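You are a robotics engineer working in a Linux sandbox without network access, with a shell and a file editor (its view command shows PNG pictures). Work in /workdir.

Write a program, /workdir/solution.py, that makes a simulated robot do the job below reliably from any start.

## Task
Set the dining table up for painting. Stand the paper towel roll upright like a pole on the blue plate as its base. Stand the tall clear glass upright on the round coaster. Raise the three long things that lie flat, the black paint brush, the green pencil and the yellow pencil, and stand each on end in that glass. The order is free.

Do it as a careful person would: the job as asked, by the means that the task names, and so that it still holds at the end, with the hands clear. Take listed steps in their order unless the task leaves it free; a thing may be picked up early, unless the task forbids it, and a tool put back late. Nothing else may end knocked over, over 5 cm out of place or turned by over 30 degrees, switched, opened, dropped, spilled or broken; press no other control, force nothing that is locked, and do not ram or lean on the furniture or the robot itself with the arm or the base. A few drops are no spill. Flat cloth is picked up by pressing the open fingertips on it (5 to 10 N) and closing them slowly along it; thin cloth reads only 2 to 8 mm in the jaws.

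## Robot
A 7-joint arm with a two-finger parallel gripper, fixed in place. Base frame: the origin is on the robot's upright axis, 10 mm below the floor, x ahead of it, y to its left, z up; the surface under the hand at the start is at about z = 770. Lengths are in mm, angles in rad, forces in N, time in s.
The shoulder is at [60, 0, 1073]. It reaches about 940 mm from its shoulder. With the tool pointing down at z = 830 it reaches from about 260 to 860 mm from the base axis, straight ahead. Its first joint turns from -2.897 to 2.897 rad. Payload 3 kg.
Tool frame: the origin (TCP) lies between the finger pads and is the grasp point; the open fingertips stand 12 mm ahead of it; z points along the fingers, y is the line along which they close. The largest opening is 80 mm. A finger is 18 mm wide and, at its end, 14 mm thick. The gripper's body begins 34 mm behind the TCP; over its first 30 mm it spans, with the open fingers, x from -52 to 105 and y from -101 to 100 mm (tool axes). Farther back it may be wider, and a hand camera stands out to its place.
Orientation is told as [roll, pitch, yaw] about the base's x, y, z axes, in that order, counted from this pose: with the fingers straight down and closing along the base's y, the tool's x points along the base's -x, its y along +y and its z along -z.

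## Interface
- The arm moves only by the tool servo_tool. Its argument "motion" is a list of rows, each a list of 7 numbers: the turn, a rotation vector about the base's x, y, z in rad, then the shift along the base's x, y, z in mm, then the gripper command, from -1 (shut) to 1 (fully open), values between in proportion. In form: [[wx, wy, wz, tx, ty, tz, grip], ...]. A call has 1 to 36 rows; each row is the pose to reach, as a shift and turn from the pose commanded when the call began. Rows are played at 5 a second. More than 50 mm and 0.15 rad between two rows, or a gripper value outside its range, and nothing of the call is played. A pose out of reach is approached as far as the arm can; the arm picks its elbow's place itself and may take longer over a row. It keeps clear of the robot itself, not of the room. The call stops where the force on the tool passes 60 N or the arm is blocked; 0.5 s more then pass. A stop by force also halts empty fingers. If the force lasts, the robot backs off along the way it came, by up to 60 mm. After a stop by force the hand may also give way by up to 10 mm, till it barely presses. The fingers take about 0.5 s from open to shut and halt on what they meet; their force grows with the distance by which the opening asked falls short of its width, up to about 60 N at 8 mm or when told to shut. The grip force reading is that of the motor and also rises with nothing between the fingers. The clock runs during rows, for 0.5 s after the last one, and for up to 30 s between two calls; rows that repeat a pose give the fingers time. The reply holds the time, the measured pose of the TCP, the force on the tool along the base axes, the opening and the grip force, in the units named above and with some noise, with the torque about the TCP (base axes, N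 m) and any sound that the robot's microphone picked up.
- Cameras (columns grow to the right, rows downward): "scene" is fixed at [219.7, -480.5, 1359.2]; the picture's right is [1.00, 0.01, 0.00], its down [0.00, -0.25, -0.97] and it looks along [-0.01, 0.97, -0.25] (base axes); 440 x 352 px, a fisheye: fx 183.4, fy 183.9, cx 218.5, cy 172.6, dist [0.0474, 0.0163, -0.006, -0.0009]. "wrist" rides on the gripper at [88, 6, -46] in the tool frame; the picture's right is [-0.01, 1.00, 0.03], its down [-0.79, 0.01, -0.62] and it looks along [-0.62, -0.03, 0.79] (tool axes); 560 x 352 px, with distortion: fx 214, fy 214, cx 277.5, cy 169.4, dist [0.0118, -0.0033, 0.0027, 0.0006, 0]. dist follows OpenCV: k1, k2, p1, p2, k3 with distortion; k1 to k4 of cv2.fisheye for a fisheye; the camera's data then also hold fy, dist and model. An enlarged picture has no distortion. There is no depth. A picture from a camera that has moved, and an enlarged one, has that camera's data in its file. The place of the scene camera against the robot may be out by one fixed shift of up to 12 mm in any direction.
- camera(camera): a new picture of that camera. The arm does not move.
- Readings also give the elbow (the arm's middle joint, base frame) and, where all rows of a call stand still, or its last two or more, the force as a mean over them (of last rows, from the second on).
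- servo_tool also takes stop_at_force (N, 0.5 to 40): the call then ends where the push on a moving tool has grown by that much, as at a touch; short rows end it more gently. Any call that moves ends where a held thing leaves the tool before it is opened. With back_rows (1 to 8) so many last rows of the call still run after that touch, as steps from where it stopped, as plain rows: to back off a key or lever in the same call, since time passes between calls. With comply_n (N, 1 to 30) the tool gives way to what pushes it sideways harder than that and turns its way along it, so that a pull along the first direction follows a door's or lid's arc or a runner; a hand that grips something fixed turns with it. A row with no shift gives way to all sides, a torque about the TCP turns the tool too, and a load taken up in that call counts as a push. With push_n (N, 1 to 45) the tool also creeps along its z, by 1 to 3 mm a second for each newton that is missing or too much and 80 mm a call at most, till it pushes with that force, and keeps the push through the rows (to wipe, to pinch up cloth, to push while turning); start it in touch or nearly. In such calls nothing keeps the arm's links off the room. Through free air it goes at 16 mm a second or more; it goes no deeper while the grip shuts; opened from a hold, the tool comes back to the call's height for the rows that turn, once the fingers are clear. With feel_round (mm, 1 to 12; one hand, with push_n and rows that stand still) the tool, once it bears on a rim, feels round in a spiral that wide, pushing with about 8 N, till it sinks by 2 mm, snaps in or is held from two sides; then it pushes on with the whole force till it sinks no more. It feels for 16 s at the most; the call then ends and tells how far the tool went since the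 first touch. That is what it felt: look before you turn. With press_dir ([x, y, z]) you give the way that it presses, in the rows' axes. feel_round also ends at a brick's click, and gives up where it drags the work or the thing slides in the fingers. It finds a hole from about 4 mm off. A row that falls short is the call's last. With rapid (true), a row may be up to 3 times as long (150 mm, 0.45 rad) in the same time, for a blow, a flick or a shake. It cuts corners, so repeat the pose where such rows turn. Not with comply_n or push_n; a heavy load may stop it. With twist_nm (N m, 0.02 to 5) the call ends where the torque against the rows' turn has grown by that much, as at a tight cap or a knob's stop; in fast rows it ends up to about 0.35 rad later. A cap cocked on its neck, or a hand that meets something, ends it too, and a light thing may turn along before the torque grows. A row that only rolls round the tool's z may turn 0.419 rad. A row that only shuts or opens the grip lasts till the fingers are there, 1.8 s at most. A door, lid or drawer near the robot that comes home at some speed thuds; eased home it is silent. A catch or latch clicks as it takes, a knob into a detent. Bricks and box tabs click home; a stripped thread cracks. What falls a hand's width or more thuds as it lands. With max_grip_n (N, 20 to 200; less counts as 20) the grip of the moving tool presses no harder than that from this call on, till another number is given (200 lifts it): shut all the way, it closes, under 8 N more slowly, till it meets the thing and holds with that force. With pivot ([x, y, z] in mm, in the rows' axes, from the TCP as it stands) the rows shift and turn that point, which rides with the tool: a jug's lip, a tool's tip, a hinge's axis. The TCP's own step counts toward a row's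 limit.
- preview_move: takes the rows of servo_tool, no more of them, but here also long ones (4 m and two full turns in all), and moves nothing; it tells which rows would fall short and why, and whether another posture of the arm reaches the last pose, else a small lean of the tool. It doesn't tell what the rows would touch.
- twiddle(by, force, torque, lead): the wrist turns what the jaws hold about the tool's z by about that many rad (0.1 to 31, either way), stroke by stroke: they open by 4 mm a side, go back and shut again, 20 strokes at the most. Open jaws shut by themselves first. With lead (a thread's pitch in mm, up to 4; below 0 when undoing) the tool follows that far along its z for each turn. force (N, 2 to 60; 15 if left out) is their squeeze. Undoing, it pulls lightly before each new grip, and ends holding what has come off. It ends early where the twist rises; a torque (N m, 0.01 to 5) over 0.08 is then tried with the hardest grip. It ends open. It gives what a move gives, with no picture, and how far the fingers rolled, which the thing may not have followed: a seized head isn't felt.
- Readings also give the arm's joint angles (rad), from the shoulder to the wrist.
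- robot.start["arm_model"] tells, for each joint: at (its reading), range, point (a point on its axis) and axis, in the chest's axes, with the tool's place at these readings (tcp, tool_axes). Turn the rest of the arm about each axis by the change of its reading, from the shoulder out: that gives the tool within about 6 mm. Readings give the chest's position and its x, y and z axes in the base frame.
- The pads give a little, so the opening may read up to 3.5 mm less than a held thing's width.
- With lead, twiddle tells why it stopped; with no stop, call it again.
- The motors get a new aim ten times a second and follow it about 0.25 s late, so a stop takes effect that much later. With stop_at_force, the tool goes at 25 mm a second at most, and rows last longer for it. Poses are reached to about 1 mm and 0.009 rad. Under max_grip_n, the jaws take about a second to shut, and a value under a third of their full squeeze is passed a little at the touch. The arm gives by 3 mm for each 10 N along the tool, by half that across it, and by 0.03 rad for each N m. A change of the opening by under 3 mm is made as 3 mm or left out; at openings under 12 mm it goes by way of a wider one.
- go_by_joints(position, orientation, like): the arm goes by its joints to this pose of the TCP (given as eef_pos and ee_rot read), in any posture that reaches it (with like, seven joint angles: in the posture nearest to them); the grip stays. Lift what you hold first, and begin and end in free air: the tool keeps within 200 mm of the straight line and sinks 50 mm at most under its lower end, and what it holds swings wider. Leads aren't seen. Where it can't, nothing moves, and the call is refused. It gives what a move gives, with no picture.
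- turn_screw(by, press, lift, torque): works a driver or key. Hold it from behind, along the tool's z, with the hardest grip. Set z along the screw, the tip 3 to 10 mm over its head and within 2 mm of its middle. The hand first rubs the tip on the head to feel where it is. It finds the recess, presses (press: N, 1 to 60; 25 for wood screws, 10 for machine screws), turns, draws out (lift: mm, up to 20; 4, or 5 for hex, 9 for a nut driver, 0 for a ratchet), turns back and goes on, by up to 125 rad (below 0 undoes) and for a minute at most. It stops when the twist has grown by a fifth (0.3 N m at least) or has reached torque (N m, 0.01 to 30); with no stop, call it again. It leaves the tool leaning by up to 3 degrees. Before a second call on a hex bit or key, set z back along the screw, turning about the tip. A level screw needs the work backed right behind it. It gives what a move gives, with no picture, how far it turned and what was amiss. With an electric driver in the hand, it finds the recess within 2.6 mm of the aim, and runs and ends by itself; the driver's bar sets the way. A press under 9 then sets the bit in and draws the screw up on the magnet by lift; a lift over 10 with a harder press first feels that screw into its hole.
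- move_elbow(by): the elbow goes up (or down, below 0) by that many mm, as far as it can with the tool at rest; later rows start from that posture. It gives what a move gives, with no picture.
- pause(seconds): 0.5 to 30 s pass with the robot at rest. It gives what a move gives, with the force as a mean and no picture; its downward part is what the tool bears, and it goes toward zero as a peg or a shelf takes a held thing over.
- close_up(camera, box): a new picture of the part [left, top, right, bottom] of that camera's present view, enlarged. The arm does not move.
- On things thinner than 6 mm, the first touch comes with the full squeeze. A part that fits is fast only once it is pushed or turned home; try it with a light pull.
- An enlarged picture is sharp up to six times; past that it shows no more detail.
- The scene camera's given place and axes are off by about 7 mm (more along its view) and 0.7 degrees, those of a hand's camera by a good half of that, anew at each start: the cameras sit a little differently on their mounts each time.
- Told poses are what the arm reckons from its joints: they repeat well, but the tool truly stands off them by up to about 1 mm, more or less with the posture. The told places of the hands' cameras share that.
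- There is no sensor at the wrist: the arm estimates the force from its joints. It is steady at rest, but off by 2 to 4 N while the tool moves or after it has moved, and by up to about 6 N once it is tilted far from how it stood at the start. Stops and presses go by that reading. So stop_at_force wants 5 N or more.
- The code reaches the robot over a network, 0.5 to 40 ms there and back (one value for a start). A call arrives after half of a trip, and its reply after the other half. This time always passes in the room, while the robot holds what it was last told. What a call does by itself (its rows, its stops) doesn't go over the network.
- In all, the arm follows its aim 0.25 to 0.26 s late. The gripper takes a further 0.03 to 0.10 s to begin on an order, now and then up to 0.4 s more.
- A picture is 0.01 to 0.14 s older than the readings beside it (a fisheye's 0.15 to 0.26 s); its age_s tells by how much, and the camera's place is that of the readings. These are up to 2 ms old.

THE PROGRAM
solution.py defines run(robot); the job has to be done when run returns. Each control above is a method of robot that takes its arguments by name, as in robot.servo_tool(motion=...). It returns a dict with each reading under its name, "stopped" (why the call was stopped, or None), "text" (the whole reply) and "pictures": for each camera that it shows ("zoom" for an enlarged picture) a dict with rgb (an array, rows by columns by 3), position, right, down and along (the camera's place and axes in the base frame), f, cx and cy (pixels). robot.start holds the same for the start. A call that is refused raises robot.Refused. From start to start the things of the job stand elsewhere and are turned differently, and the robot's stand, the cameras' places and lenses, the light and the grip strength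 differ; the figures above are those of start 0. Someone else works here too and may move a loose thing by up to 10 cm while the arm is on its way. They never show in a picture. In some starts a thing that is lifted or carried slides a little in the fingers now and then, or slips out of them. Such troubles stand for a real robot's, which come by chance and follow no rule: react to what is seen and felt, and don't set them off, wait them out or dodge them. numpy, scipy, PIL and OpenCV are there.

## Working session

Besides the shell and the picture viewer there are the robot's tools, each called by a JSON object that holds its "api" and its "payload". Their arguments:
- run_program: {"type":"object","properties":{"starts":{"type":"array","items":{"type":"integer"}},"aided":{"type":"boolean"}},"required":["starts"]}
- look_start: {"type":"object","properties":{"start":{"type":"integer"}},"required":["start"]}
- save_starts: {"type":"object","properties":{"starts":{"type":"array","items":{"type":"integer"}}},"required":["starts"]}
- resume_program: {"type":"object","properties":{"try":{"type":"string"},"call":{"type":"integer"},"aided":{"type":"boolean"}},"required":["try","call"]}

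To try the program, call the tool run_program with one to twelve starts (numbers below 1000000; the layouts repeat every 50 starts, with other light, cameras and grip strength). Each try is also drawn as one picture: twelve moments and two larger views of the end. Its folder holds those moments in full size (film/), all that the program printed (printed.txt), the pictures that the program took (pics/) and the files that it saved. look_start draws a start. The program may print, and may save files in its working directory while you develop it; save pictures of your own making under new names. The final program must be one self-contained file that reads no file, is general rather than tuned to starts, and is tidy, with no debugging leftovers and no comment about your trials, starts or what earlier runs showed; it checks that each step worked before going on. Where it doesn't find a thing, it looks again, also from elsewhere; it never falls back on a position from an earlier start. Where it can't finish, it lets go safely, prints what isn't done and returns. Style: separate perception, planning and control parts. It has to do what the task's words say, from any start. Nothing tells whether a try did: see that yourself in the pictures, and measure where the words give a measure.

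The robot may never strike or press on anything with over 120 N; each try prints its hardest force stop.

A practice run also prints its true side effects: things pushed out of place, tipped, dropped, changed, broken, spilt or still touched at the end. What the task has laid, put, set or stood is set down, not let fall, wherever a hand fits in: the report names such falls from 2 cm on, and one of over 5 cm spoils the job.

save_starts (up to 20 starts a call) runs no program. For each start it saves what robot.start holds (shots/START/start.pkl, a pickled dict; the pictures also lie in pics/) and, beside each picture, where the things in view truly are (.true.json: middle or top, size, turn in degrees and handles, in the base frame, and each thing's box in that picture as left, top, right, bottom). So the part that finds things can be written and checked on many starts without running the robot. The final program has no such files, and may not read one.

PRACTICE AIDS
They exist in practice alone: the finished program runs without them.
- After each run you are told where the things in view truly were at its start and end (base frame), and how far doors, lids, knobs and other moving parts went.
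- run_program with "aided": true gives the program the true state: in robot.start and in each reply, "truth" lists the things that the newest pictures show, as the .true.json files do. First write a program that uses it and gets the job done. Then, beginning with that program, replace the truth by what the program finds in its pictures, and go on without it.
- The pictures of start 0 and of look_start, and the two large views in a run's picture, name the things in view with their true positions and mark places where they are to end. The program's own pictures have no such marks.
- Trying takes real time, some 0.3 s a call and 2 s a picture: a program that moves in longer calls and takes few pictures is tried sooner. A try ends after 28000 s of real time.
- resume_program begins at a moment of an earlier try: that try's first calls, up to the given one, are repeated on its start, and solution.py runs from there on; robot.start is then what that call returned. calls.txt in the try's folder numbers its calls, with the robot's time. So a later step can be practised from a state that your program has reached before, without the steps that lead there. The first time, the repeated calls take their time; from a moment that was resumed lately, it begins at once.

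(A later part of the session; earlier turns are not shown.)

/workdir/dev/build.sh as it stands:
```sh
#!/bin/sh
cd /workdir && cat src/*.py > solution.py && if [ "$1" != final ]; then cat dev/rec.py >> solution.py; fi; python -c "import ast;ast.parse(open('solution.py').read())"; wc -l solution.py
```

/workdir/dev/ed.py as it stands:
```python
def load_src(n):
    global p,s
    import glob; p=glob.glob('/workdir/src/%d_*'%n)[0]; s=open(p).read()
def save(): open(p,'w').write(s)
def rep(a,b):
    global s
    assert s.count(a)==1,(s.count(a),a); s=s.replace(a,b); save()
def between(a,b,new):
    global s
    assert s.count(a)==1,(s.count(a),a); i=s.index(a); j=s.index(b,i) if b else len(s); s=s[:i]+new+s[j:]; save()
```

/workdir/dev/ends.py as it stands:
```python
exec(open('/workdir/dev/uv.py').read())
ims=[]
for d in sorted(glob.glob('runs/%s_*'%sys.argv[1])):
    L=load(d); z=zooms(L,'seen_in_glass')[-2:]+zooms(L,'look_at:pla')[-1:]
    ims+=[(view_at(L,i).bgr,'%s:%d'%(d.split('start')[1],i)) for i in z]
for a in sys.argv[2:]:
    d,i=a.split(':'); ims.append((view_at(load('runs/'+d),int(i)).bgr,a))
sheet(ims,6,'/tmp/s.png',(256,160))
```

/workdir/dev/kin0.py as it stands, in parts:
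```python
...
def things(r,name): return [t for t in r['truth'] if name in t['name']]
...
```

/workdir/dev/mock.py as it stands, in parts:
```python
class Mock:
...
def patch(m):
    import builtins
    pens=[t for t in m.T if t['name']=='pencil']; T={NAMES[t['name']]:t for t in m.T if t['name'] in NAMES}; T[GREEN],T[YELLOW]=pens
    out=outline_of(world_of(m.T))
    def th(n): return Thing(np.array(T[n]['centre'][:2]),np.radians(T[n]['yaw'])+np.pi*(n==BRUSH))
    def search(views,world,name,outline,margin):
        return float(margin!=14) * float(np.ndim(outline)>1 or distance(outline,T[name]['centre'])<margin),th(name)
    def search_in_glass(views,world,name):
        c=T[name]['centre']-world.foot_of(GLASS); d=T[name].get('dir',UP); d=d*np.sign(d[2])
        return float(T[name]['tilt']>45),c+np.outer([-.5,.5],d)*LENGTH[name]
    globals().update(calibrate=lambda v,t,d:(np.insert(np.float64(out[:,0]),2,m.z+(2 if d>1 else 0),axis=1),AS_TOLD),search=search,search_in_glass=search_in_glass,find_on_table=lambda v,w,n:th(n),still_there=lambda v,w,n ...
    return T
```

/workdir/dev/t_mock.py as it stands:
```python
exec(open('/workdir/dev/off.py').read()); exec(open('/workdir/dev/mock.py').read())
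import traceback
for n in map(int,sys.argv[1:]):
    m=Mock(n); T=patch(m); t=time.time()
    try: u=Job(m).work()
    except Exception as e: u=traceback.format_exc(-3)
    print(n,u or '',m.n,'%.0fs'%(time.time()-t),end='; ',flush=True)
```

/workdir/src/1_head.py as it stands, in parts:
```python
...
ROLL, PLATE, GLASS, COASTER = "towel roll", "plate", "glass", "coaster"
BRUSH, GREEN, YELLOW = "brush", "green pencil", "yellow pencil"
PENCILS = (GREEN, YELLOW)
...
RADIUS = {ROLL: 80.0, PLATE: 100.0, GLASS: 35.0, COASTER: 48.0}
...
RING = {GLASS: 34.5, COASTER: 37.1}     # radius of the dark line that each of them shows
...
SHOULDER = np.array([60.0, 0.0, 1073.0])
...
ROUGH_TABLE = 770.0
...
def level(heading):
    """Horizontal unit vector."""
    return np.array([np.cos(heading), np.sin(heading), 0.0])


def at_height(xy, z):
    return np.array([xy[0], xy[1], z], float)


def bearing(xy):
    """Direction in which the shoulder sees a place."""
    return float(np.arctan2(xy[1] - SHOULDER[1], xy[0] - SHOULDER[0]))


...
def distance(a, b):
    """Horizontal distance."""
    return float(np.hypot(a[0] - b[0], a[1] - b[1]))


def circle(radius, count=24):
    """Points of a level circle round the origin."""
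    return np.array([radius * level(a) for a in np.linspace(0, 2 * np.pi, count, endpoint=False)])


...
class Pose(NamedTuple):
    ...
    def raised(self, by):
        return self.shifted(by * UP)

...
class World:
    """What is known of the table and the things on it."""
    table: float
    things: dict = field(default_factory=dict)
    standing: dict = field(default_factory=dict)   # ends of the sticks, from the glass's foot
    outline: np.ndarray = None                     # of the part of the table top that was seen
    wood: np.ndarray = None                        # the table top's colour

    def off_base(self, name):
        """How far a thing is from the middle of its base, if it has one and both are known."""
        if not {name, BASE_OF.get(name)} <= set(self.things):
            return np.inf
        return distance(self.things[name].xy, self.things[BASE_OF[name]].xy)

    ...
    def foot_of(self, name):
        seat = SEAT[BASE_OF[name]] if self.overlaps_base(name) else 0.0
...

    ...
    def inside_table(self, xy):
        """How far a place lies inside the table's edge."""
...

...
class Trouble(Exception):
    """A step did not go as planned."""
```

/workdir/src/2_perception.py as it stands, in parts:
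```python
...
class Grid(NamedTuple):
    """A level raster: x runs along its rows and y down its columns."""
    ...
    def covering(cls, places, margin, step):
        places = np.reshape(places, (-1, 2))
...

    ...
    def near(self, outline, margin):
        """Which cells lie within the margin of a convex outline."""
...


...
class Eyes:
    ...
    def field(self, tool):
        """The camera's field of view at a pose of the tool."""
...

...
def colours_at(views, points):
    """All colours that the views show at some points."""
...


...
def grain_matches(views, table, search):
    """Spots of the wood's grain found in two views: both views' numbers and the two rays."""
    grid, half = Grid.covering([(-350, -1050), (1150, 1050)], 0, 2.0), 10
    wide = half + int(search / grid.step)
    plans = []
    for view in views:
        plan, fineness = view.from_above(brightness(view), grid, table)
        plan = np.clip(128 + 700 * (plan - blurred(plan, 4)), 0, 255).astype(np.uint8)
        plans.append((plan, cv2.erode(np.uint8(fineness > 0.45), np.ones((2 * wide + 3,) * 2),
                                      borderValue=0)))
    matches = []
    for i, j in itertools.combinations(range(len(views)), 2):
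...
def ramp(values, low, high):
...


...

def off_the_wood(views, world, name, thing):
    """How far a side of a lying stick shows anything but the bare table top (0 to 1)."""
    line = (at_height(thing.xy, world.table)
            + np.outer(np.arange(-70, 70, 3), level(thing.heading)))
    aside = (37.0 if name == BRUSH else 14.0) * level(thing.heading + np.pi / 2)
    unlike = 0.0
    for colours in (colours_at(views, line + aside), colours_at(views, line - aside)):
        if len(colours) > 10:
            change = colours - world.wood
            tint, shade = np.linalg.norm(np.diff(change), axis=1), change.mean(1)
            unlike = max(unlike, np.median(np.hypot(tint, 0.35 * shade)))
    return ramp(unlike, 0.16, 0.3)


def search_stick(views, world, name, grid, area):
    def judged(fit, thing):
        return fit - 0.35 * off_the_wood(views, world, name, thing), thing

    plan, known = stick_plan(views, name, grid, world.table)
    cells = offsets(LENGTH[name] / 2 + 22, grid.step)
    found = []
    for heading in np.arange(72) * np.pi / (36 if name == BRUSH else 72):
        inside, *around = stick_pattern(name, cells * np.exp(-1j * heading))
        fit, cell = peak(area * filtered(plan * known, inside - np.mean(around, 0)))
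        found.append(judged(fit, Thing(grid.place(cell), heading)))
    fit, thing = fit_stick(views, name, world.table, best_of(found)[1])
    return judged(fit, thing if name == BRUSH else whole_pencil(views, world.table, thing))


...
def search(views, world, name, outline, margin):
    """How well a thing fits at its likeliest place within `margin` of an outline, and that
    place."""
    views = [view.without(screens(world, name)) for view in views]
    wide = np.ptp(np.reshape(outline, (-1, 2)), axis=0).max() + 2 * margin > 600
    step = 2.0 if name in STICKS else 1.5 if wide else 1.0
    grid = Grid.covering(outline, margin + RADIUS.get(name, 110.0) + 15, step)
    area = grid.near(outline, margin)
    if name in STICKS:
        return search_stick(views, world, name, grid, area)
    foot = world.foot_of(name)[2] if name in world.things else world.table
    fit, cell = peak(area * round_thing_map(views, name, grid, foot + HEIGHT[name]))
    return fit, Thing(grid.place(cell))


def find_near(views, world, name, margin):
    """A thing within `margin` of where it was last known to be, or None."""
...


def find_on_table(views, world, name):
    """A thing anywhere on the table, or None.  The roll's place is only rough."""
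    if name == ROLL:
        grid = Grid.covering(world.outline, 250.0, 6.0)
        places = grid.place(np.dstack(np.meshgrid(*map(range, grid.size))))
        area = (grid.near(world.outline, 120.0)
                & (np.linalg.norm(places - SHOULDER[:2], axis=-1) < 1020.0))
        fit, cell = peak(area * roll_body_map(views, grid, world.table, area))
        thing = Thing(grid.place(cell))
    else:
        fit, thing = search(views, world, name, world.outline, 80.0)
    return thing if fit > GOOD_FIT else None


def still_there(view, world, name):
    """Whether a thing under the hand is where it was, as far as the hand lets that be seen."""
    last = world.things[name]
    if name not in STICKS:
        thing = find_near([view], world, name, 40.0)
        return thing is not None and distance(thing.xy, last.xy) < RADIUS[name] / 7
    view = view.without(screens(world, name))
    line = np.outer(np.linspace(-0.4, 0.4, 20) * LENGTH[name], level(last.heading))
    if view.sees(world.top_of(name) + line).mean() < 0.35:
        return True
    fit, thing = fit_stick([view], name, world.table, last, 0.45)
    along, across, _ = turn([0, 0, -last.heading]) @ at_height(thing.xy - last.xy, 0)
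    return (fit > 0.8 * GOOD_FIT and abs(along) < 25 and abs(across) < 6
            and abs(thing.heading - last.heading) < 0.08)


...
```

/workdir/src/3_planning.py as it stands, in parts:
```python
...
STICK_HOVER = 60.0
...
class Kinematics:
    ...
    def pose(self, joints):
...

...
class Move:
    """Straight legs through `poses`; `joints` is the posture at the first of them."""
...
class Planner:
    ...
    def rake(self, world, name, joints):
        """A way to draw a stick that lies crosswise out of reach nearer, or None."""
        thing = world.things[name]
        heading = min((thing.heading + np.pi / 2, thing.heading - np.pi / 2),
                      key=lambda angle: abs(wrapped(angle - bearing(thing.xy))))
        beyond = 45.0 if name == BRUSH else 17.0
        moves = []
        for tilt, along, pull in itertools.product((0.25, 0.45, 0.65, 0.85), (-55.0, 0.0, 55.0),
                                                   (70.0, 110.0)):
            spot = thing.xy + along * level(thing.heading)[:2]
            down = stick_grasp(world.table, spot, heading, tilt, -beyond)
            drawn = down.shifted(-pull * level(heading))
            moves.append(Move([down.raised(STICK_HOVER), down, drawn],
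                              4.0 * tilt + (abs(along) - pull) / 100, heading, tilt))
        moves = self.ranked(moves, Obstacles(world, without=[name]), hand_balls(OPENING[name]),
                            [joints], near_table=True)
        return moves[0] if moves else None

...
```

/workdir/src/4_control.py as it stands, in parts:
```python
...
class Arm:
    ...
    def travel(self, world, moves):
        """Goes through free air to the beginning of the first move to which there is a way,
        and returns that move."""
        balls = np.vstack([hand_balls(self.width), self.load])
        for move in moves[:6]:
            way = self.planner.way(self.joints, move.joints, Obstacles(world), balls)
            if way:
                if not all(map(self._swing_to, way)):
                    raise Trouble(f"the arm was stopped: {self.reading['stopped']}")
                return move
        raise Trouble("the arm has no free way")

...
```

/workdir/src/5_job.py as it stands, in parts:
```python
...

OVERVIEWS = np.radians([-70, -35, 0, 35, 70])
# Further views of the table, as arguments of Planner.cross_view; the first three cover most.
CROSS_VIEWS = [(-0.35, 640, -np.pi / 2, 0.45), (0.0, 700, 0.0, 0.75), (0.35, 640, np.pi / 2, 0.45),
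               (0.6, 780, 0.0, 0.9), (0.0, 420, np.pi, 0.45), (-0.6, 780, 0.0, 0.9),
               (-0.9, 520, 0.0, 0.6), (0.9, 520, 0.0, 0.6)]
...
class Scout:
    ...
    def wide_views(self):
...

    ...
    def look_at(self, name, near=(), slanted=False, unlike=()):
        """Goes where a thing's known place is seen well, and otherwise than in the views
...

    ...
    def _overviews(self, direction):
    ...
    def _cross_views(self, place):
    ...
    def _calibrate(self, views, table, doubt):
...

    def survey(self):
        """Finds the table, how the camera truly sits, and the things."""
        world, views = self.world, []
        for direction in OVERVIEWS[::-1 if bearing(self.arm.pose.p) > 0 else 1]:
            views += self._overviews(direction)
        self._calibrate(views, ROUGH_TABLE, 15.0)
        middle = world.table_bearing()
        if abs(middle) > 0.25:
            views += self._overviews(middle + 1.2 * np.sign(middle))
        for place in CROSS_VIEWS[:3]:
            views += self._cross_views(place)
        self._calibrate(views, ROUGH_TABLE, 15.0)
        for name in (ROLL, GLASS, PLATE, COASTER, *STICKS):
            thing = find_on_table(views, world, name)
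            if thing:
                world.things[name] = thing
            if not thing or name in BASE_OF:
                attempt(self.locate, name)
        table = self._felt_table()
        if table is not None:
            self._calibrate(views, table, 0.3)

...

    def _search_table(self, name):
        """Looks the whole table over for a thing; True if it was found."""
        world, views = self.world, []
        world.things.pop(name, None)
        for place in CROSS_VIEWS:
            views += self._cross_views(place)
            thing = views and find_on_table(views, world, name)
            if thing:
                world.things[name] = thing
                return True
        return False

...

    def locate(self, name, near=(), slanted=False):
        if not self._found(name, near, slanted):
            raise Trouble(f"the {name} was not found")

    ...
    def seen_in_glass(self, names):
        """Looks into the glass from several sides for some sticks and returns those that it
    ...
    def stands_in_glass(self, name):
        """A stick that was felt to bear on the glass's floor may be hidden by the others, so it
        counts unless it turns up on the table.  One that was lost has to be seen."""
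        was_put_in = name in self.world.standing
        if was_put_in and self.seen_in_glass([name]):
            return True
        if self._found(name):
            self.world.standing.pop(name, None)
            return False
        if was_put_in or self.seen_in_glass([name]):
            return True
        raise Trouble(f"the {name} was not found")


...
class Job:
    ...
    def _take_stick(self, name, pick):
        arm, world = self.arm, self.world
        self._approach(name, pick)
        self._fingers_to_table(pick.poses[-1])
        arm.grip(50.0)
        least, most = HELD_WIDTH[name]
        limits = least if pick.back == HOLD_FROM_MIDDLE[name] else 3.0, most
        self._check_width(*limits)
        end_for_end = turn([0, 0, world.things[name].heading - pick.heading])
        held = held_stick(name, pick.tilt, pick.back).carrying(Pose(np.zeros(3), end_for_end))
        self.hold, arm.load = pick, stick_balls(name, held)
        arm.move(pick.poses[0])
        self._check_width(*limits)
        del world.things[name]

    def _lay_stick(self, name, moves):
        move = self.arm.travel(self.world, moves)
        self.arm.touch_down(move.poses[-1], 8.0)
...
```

View /tmp/s.png

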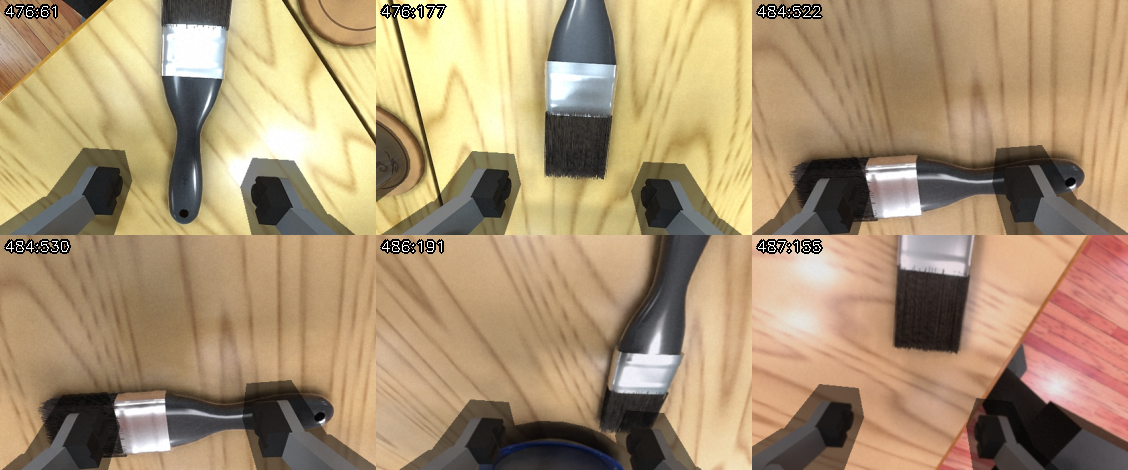

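```bash
cd /workdir && export OMP_NUM_THREADS=1 OPENBLAS_NUM_THREADS=1 && cat > /tmp/e.py <<'EOF'
exec(open('/workdir/dev/ed.py').read())
load_src(2)
rep('''    grid, half = Grid.covering([(-350, -1050), (1150, 1050)], 0, 2.0), 10
''','''    outwards = [SHOULDER + 600 * level(bearing(view.pose.p)) for view in views]
    grid, half = Grid.covering(np.array(outwards)[:, :2], 500.0, 2.0), 10
''')
between('def off_the_wood(','def search_stick','''def sides_off_wood(views, world, name, thing):
    """How many sides of a lying stick show anything but the bare table top (0 to 2)."""
    line = (at_height(thing.xy, world.table)
            + np.outer(np.arange(-70, 70, 3), level(thing.heading)))
    aside = (37.0 if name == BRUSH else 14.0) * level(thing.heading + np.pi / 2)
    sides = 0.0
    for colours in (colours_at(views, line + aside), colours_at(views, line - aside)):
        if len(colours) > 10:
            change = colours - world.wood
            tint, shade = np.linalg.norm(np.diff(change), axis=1), change.mean(1)
            sides += ramp(np.median(np.hypot(tint, 0.35 * shade)), 0.16, 0.3)
    return sides


''')
rep('''    def judged(fit, thing):
        return fit - 0.35 * off_the_wood(views, world, name, thing), thing
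''','''    """The best fit of a lying stick in an area, and its place.  Edges of furniture resemble
    a pencil, but have no table top on both sides."""
    def judged(fit, thing):
        doubt = 0.08 if name == BRUSH else 0.22
        return fit - doubt * sides_off_wood(views, world, name, thing), thing
''')
rep('''    foot = world.foot_of(name)[2] if name in world.things else world.table
''','''    if name in RING and ROLL in world.things:
        area &= ~grid.near(world.things[ROLL].xy + circle(RADIUS[ROLL])[:, :2], 25.0)
    foot = world.foot_of(name)[2] if name in world.things else world.table
''')
rep('''def find_on_table(views, world, name):
    """A thing anywhere on the table, or None.  The roll's place is only rough."""
    if name == ROLL:
        grid = Grid.covering(world.outline, 250.0, 6.0)
''','''def find_on_table(views, world, name, margin=80.0):
    """A thing within `margin` of what was seen of the table, or None.  The roll's place is only
    rough."""
    if name == ROLL:
        grid = Grid.covering(world.outline, margin + 170.0, 6.0)
''')
rep('grid.near(world.outline, 120.0)','grid.near(world.outline, margin + 40.0)')
rep('search(views, world, name, world.outline, 80.0)','search(views, world, name, world.outline, margin)')
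rep('abs(across) < 6','abs(across) < 9')
load_src(3)
rep('''            moves.append(Move([down.raised(STICK_HOVER), down, drawn],
                              4.0 * tilt + (abs(along) - pull) / 100, heading, tilt))
''','''            if distance(down.p, SHOULDER) > 700 and world.inside_table(drawn.p) > beyond + 50:
                moves.append(Move([down.raised(STICK_HOVER), down, drawn],
                                  4.0 * tilt + (abs(along) - pull) / 100, heading, tilt))
''')
load_src(5)
rep('''OVERVIEWS = np.radians([-70, -35, 0, 35, 70])
''','''OVERVIEW_STEP = 0.6     # the angle between two views from near the robot outwards
''')
between('    def survey(self):','        for place in CROSS_VIEWS[:3]','''    def _look_round(self):
        """Views from near the robot outwards, on to either side as far as the table goes."""
        start, views = bearing(self.arm.pose.p), []
        side = 1 if start > 0 else -1
        for step in (2, 1, 0, -1, -2):
            views += self._overviews(start / 2 + side * step * OVERVIEW_STEP)
        self._calibrate(views, ROUGH_TABLE, 15.0)
        for side, step in itertools.product((-side, side), (3, 4)):
            direction = start / 2 + side * step * OVERVIEW_STEP
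            short = min(side * (direction - bearing(corner)) for corner in self.world.outline[:, 0])
            if short < 0.7 * OVERVIEW_STEP and abs(direction) < 2.4:
                views += self._overviews(direction)
                self._calibrate(views, ROUGH_TABLE, 15.0)
        return views

    def survey(self):
        """Finds the table, how the camera truly sits, and the things."""
        world, views = self.world, self._look_round()
''')
between('    def _search_table(self, name):','    def locate(','''    def _found_near(self, name, near, slanted):
        """Looks at and round a thing's supposed place; True if its exact place was found."""
        world, misses = self.world, []
        for _ in range(5):
            last = world.things[name]
            view = self.look_at(name, near, slanted, misses)
            thing = find_near([view], world, name, 110.0)
            if thing and distance(thing.xy, last.xy) < 25.0:
                if name in PENCILS:     # glare may hide a part of its paint in one view
                    views = [view, self.look_at(name, unlike=[view])]
                    thing = find_near(views, world, name, 40.0) or thing
                world.things[name] = thing
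                return True
            thing = thing or find_near(self.wide_views(), world, name, 200.0) or last
            world.things[name] = thing
            if distance(thing.xy, last.xy) < 25.0:
                misses.append(view)
            if len(misses) == 3:
                break
        return False

    def _likely_places(self, name):
        """Where a thing was last, and then where more and more views of the table show it."""
        world, views, tried = self.world, [], []
        if name in world.things:
            yield world.things[name]
        for count, place in enumerate(CROSS_VIEWS):
            views += self._cross_views(place)
            thing = views and find_on_table(views, world, name, 80.0 + 20.0 * count)
            if thing and all(distance(thing.xy, other.xy) > 25.0 for other in tried):
                tried.append(thing)
                yield thing

    def _found(self, name, near=(), slanted=False):
        for thing in self._likely_places(name):
            self.world.things[name] = thing
            try:
                if self._found_near(name, near, slanted):
                    return True
            except Trouble as trouble:
                print(f"{name}: {trouble}")
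            del self.world.things[name]
        return False

''')
rep('''        if was_put_in or self.seen_in_glass([name]):''','''        if was_put_in or (name in self.world.lifted and self.seen_in_glass([name])):''')
rep('''        del world.things[name]

    def _lay_stick''','''        del world.things[name]
        world.lifted.add(name)

    def _lay_stick''')
rep('''            self.world.standing.pop(name, None)
            return False
''','''            self.world.standing.pop(name, None)
            self.world.lifted.discard(name)
            return False
''')
load_src(1)
rep('''    outline: np.ndarray = None ''','''    lifted: set = field(default_factory=set)       # sticks that were taken off the table
    outline: np.ndarray = None ''')
EOF
python /tmp/e.py; sed -i 's/find_on_table=lambda v,w,n:th(n)/find_on_table=lambda v,w,n,m=0:th(n)/' dev/mock.py; dev/build.sh; python dev/t_mock.py 3 29 34
```

```text
2115 solution.py
3  124 7s; 29  155 10s; 34  129 8s; 
```

```bash
cd /workdir && export OMP_NUM_THREADS=1 OPENBLAS_NUM_THREADS=1 && cat > /tmp/e.py <<'EOF'
exec(open('/workdir/dev/ed.py').read())
load_src(1)
rep('''    """A step did not go as planned."""
''','''    """A step did not go as planned."""


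class NoWay(Trouble):
    """The arm can't get there without touching something."""
''')
load_src(4)
rep('raise Trouble("the arm has no free way")','raise NoWay("the arm has no free way")')
load_src(5)
rep('''            except Trouble as trouble:
                print(f"{name}: {trouble}")
            del self''','''            except NoWay:
                print(f"{name}: its supposed place can't be looked at")
            del self''')
EOF
python /tmp/e.py; dev/build.sh
```

```text
2119 solution.py
```

{"api": "run_program", "payload": {"starts": [479,484,488,489,490,491,492,493,494,495,496,497]}}

```text
start 479: the program ran to its end; ended at 386 s after 239 calls; force stops 0; side effects: none; picture: runs/038_start479/film.png
truly, at the start (base frame, mm): paper towel roll middle [774.0, -511.0, 904.0], turned -25.0 degrees; waffle plate middle [410.0, -698.0, 777.0], turned 17.0 degrees; water glass middle [594.0, -305.0, 835.0], turned -10.0 degrees; coaster middle [459.0, -385.0, 768.0], turned -153.0 degrees; paint brush middle [192.0, -322.0, 773.0], turned 40.0 degrees; pencil middle [790.0, -216.0, 769.0], turned 71.0 degrees; pencil middle [573.0, -77.0, 769.0], turned -122.0 degrees
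truly, at the end (base frame, mm): paper towel roll middle [410.0, -699.0, 919.0], turned -24.0 degrees; waffle plate middle [410.0, -699.0, 777.0], turned 17.0 degrees; water glass middle [460.0, -386.0, 842.0], turned -9.0 degrees; coaster middle [459.0, -385.0, 768.0], turned -153.0 degrees; paint brush middle [454.0, -390.0, 891.0], turned 30.0 degrees; pencil middle [478.0, -370.0, 867.0], turned 45.0 degrees; pencil middle [462.0, -362.0, 867.0], turned -100.0 degrees
REFUSED go_by_joints it found no way there; nothing moved
The table is set up for painting.

start 484: the program ran to its end; ended at 337 s after 207 calls; force stops 0; side effects: none; picture: runs/038_start484/film.png
truly, at the start (base frame, mm): paper towel roll middle [289.0, 729.0, 905.0], turned 20.0 degrees; waffle plate middle [487.0, 710.0, 778.0], turned 176.0 degrees; water glass middle [25.0, 857.0, 836.0], turned -159.0 degrees; coaster middle [174.0, 550.0, 769.0], turned 76.0 degrees; paint brush middle [608.0, 436.0, 774.0], turned 178.0 degrees; pencil middle [-13.0, 614.0, 770.0], turned -134.0 degrees; pencil middle [166.0, 476.0, 770.0], turned -15.0 degrees
truly, at the end (base frame, mm): paper towel roll middle [487.0, 709.0, 919.0], turned 17.0 degrees; waffle plate middle [487.0, 710.0, 778.0], turned 176.0 degrees; water glass middle [174.0, 550.0, 843.0], turned 127.0 degrees; coaster middle [174.0, 550.0, 769.0], turned 76.0 degrees; paint brush middle [182.0, 549.0, 892.0], turned 179.0 degrees; pencil middle [151.0, 549.0, 868.0], turned -174.0 degrees; pencil middle [160.0, 570.0, 868.0], turned 125.0 degrees
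REFUSED go_by_joints it found no way there; nothing moved
REFUSED go_by_joints it found no way there; nothing moved
The table is set up for painting.

start 488: the program ran to its end; ended at 393 s after 247 calls; force stops 0; side effects: none; picture: runs/038_start488/film.png
truly, at the start (base frame, mm): paper towel roll middle [822.0, -200.0, 909.0], turned 94.0 degrees; waffle plate middle [611.0, -234.0, 782.0], turned -78.0 degrees; water glass middle [722.0, 282.0, 840.0], turned 117.0 degrees; coaster middle [757.0, 5.0, 773.0], turned 161.0 degrees; paint brush middle [370.0, -116.0, 778.0], turned 54.0 degrees; pencil middle [619.0, 244.0, 774.0], turned -100.0 degrees; pencil middle [577.0, 105.0, 774.0], turned -156.0 degrees
truly, at the end (base frame, mm): paper towel roll middle [605.0, -236.0, 921.0], turned 71.0 degrees; waffle plate middle [605.0, -236.0, 782.0], turned -79.0 degrees; water glass middle [758.0, 5.0, 847.0], turned 119.0 degrees; coaster middle [757.0, 5.0, 773.0], turned 161.0 degrees; paint brush middle [759.0, -3.0, 896.0], turned 90.0 degrees; pencil middle [760.0, 29.0, 871.0], turned -109.0 degrees
towel roll: the fingers stand 0 mm apart
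The table is set up for painting.

start 489: the program ran to its end; ended at 343 s after 204 calls; force stops 0; side effects: none; picture: runs/038_start489/film.png
truly, at the start (base frame, mm): paper towel roll middle [871.0, -83.0, 893.0], turned 42.0 degrees; waffle plate middle [779.0, -348.0, 766.0], turned -96.0 degrees; water glass middle [809.0, 341.0, 823.0], turned 17.0 degrees; coaster middle [689.0, -84.0, 757.0], turned -173.0 degrees; paint brush middle [455.0, -156.0, 762.0], turned 155.0 degrees; pencil middle [571.0, 242.0, 757.0], turned 129.0 degrees; pencil middle [491.0, 148.0, 757.0], turned -168.0 degrees
truly, at the end (base frame, mm): paper towel roll middle [779.0, -348.0, 907.0], turned 43.0 degrees; waffle plate middle [779.0, -348.0, 766.0], turned -96.0 degrees; water glass middle [688.0, -84.0, 830.0], turned -55.0 degrees; coaster middle [689.0, -84.0, 757.0], turned -173.0 degrees; paint brush middle [691.0, -79.0, 879.0], turned 61.0 degrees; pencil middle [700.0, -63.0, 855.0], turned 67.0 degrees; pencil middle [678.0, -94.0, 851.0], turned -1.0 degrees
The table is set up for painting.

start 490: the program ran to its end; ended at 378 s after 221 calls; force stops 0; side effects: none; picture: runs/038_start490/film.png
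truly, at the start (base frame, mm): paper towel roll middle [670.0, 282.0, 903.0], turned -59.0 degrees; waffle plate middle [857.0, 80.0, 776.0], turned 137.0 degrees; water glass middle [591.0, 689.0, 834.0], turned -179.0 degrees; coaster middle [575.0, 161.0, 767.0], turned -129.0 degrees; paint brush middle [670.0, -146.0, 772.0], turned -144.0 degrees; pencil middle [361.0, 492.0, 768.0], turned 36.0 degrees; pencil middle [424.0, 351.0, 768.0], turned -160.0 degrees
truly, at the end (base frame, mm): paper towel roll middle [857.0, 78.0, 917.0], turned -61.0 degrees; waffle plate middle [857.0, 79.0, 776.0], turned 138.0 degrees; water glass middle [576.0, 158.0, 841.0], turned 71.0 degrees; coaster middle [575.0, 161.0, 767.0], turned -129.0 degrees; paint brush middle [581.0, 148.0, 889.0], turned -64.0 degrees; pencil middle [565.0, 179.0, 866.0], turned 123.0 degrees; pencil middle [584.0, 183.0, 865.0], turned -101.0 degrees
REFUSED go_by_joints it found no way there; nothing moved
REFUSED go_by_joints it found no way there; nothing moved
The table is set up for painting.

start 491: the program ran to its end; ended at 377 s after 251 calls; force stops 0; side effects: none; picture: runs/038_start491/film.png
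truly, at the start (base frame, mm): paper towel roll middle [854.0, 87.0, 892.0], turned -102.0 degrees; waffle plate middle [675.0, -247.0, 765.0], turned 65.0 degrees; water glass middle [767.0, 274.0, 823.0], turned -97.0 degrees; coaster middle [511.0, 154.0, 756.0], turned 64.0 degrees; paint brush middle [419.0, -174.0, 761.0], turned -85.0 degrees; pencil middle [686.0, 495.0, 756.0], turned 0.0 degrees; pencil middle [542.0, 417.0, 756.0], turned 179.0 degrees
truly, at the end (base frame, mm): paper towel roll middle [675.0, -247.0, 906.0], turned -102.0 degrees; waffle plate middle [675.0, -247.0, 765.0], turned 65.0 degrees; water glass middle [513.0, 154.0, 830.0], turned -97.0 degrees; coaster middle [511.0, 154.0, 756.0], turned 64.0 degrees; paint brush middle [505.0, 155.0, 879.0], turned -180.0 degrees; pencil middle [527.0, 156.0, 850.0], turned 131.0 degrees
towel roll: the towel roll is no longer where it was
brush: the arm was stopped: stopped in row 4: the held thing left the tool; the commanded pose is now the measured one
The table is set up for painting.

start 492: the program ran to its end; ended at 398 s after 218 calls; force stops 0; side effects: none; picture: runs/038_start492/film.png
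truly, at the start (base frame, mm): paper towel roll middle [776.0, -399.0, 901.0], turned -145.0 degrees; waffle plate middle [425.0, -610.0, 774.0], turned 136.0 degrees; water glass middle [751.0, -157.0, 831.0], turned -87.0 degrees; coaster middle [391.0, -120.0, 765.0], turned -45.0 degrees; paint brush middle [260.0, -327.0, 770.0], turned 60.0 degrees; pencil middle [808.0, -19.0, 765.0], turned 58.0 degrees; pencil middle [606.0, -53.0, 765.0], turned -71.0 degrees
truly, at the end (base frame, mm): paper towel roll middle [424.0, -611.0, 915.0], turned -147.0 degrees; waffle plate middle [424.0, -611.0, 774.0], turned 136.0 degrees; water glass middle [391.0, -121.0, 838.0], turned -117.0 degrees; coaster middle [391.0, -120.0, 765.0], turned -45.0 degrees; paint brush middle [392.0, -118.0, 887.0], turned 120.0 degrees; pencil middle [374.0, -104.0, 863.0], turned -46.0 degrees; pencil middle [402.0, -142.0, 863.0], turned 121.0 degrees
REFUSED go_by_joints it found no way there; nothing moved
The table is set up for painting.

start 493: the program ran to its end; ended at 325 s after 200 calls; force stops 0; side effects: none; picture: runs/038_start493/film.png
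truly, at the start (base frame, mm): paper towel roll middle [866.0, -68.0, 890.0], turned 2.0 degrees; waffle plate middle [652.0, -318.0, 763.0], turned 175.0 degrees; water glass middle [775.0, 152.0, 821.0], turned -11.0 degrees; coaster middle [581.0, 36.0, 754.0], turned 91.0 degrees; paint brush middle [374.0, -305.0, 759.0], turned 101.0 degrees; pencil middle [716.0, 350.0, 755.0], turned -12.0 degrees; pencil middle [521.0, 220.0, 755.0], turned 45.0 degrees
truly, at the end (base frame, mm): paper towel roll middle [652.0, -319.0, 904.0], turned 1.0 degrees; waffle plate middle [652.0, -319.0, 763.0], turned 175.0 degrees; water glass middle [582.0, 36.0, 828.0], turned -11.0 degrees; coaster middle [582.0, 36.0, 754.0], turned 91.0 degrees; paint brush middle [581.0, 29.0, 877.0], turned 74.0 degrees; pencil middle [565.0, 54.0, 853.0], turned -54.0 degrees; pencil middle [601.0, 50.0, 853.0], turned 37.0 degrees
The table is set up for painting.

start 494: the program ran to its end; ended at 395 s after 212 calls; force stops 0; side effects: none; picture: runs/038_start494/film.png
truly, at the start (base frame, mm): paper towel roll middle [878.0, 141.0, 899.0], turned -96.0 degrees; waffle plate middle [415.0, -370.0, 772.0], turned 82.0 degrees; water glass middle [661.0, 366.0, 830.0], turned -94.0 degrees; coaster middle [730.0, -20.0, 763.0], turned 66.0 degrees; paint brush middle [584.0, -160.0, 768.0], turned 162.0 degrees; pencil middle [567.0, 274.0, 763.0], turned 0.0 degrees; pencil middle [505.0, 220.0, 763.0], turned -10.0 degrees
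truly, at the end (base frame, mm): paper towel roll middle [414.0, -370.0, 911.0], turned 142.0 degrees; waffle plate middle [414.0, -370.0, 772.0], turned 82.0 degrees; water glass middle [730.0, -19.0, 837.0], turned -94.0 degrees; coaster middle [730.0, -20.0, 763.0], turned 66.0 degrees; paint brush middle [727.0, -27.0, 886.0], turned 77.0 degrees; pencil middle [737.0, 4.0, 861.0], turned 77.0 degrees; pencil middle [718.0, 2.0, 861.0], turned 115.0 degrees
yellow pencil: the fingers stand 0 mm apart
The table is set up for painting.

start 495: the program ran to its end; ended at 357 s after 212 calls; force stops 0; side effects: none; picture: runs/038_start495/film.png
truly, at the start (base frame, mm): paper towel roll middle [741.0, 102.0, 906.0], turned 3.0 degrees; waffle plate middle [766.0, -184.0, 779.0], turned 56.0 degrees; water glass middle [688.0, 466.0, 836.0], turned 120.0 degrees; coaster middle [529.0, -5.0, 770.0], turned 63.0 degrees; paint brush middle [362.0, -118.0, 774.0], turned -109.0 degrees; pencil middle [558.0, 402.0, 770.0], turned 158.0 degrees; pencil middle [470.0, 187.0, 770.0], turned -11.0 degrees
truly, at the end (base frame, mm): paper towel roll middle [766.0, -184.0, 919.0], turned 2.0 degrees; waffle plate middle [766.0, -184.0, 779.0], turned 56.0 degrees; water glass middle [529.0, -5.0, 843.0], turned 75.0 degrees; coaster middle [529.0, -5.0, 770.0], turned 63.0 degrees; paint brush middle [531.0, -4.0, 892.0], turned 90.0 degrees; pencil middle [521.0, 17.0, 868.0], turned -67.0 degrees; pencil middle [528.0, -29.0, 868.0], turned 87.0 degrees
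yellow pencil: the fingers stand 0 mm apart
The table is set up for painting.

start 496: the program ran to its end; ended at 389 s after 236 calls; force stops 0; side effects: none; picture: runs/038_start496/film.png
truly, at the start (base frame, mm): paper towel roll middle [802.0, 150.0, 904.0], turned -78.0 degrees; waffle plate middle [835.0, -259.0, 778.0], turned 63.0 degrees; water glass middle [809.0, 337.0, 835.0], turned 136.0 degrees; coaster middle [607.0, 196.0, 768.0], turned -36.0 degrees; paint brush middle [566.0, -301.0, 773.0], turned 123.0 degrees; pencil middle [696.0, 479.0, 769.0], turned 82.0 degrees; pencil middle [495.0, 284.0, 769.0], turned -2.0 degrees
truly, at the end (base frame, mm): paper towel roll middle [835.0, -259.0, 917.0], turned -88.0 degrees; waffle plate middle [835.0, -259.0, 778.0], turned 62.0 degrees; water glass middle [609.0, 195.0, 842.0], turned 87.0 degrees; coaster middle [607.0, 196.0, 768.0], turned -36.0 degrees; paint brush middle [610.0, 194.0, 891.0], turned 114.0 degrees; pencil middle [596.0, 216.0, 867.0], turned -62.0 degrees; pencil middle [623.0, 213.0, 866.0], turned -154.0 degrees
brush: the arm was stopped: stopped in row 4: the held thing left the tool; the commanded pose is now the measured one
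brush: the arm was stopped: stopped in row 4: the held thing left the tool; the commanded pose is now the measured one
The table is set up for painting.

start 497: the program ran to its end; ended at 439 s after 272 calls; force stops 0; side effects: none; picture: runs/038_start497/film.png
truly, at the start (base frame, mm): paper towel roll middle [863.0, 48.0, 895.0], turned 146.0 degrees; waffle plate middle [503.0, -354.0, 768.0], turned 82.0 degrees; water glass middle [699.0, 309.0, 826.0], turned 143.0 degrees; coaster middle [658.0, -32.0, 759.0], turned 93.0 degrees; paint brush middle [490.0, -99.0, 764.0], turned 40.0 degrees; pencil middle [690.0, 464.0, 759.0], turned -170.0 degrees; pencil middle [434.0, 393.0, 759.0], turned 171.0 degrees
truly, at the end (base frame, mm): paper towel roll middle [503.0, -354.0, 909.0], turned 72.0 degrees; water glass middle [659.0, -31.0, 833.0], turned 143.0 degrees; coaster middle [658.0, -32.0, 759.0], turned 93.0 degrees; paint brush middle [658.0, -38.0, 882.0], turned 105.0 degrees
REFUSED go_by_joints it found no way there; nothing moved
REFUSED go_by_joints it found no way there; nothing moved
The table is set up for painting.
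```

```bash
cd /workdir && export OMP_NUM_THREADS=1 OPENBLAS_NUM_THREADS=1 && python dev/ends.py 038; wc -l src/*.py; cat dev/build.sh; ls runs | tail -15
```

```text
  209 src/1_head.py
  526 src/2_perception.py
  650 src/3_planning.py
  141 src/4_control.py
  544 src/5_job.py
 2070 total
#!/bin/sh
cd /workdir && cat src/*.py > solution.py && if [ "$1" != final ]; then cat dev/rec.py >> solution.py; fi; python -c "import ast;ast.parse(open('solution.py').read())"; wc -l solution.py
037_start485
037_start486
037_start487
038_start479
038_start484
038_start488
038_start489
038_start490
038_start491
038_start492
038_start493
038_start494
038_start495
038_start496
038_start497
```

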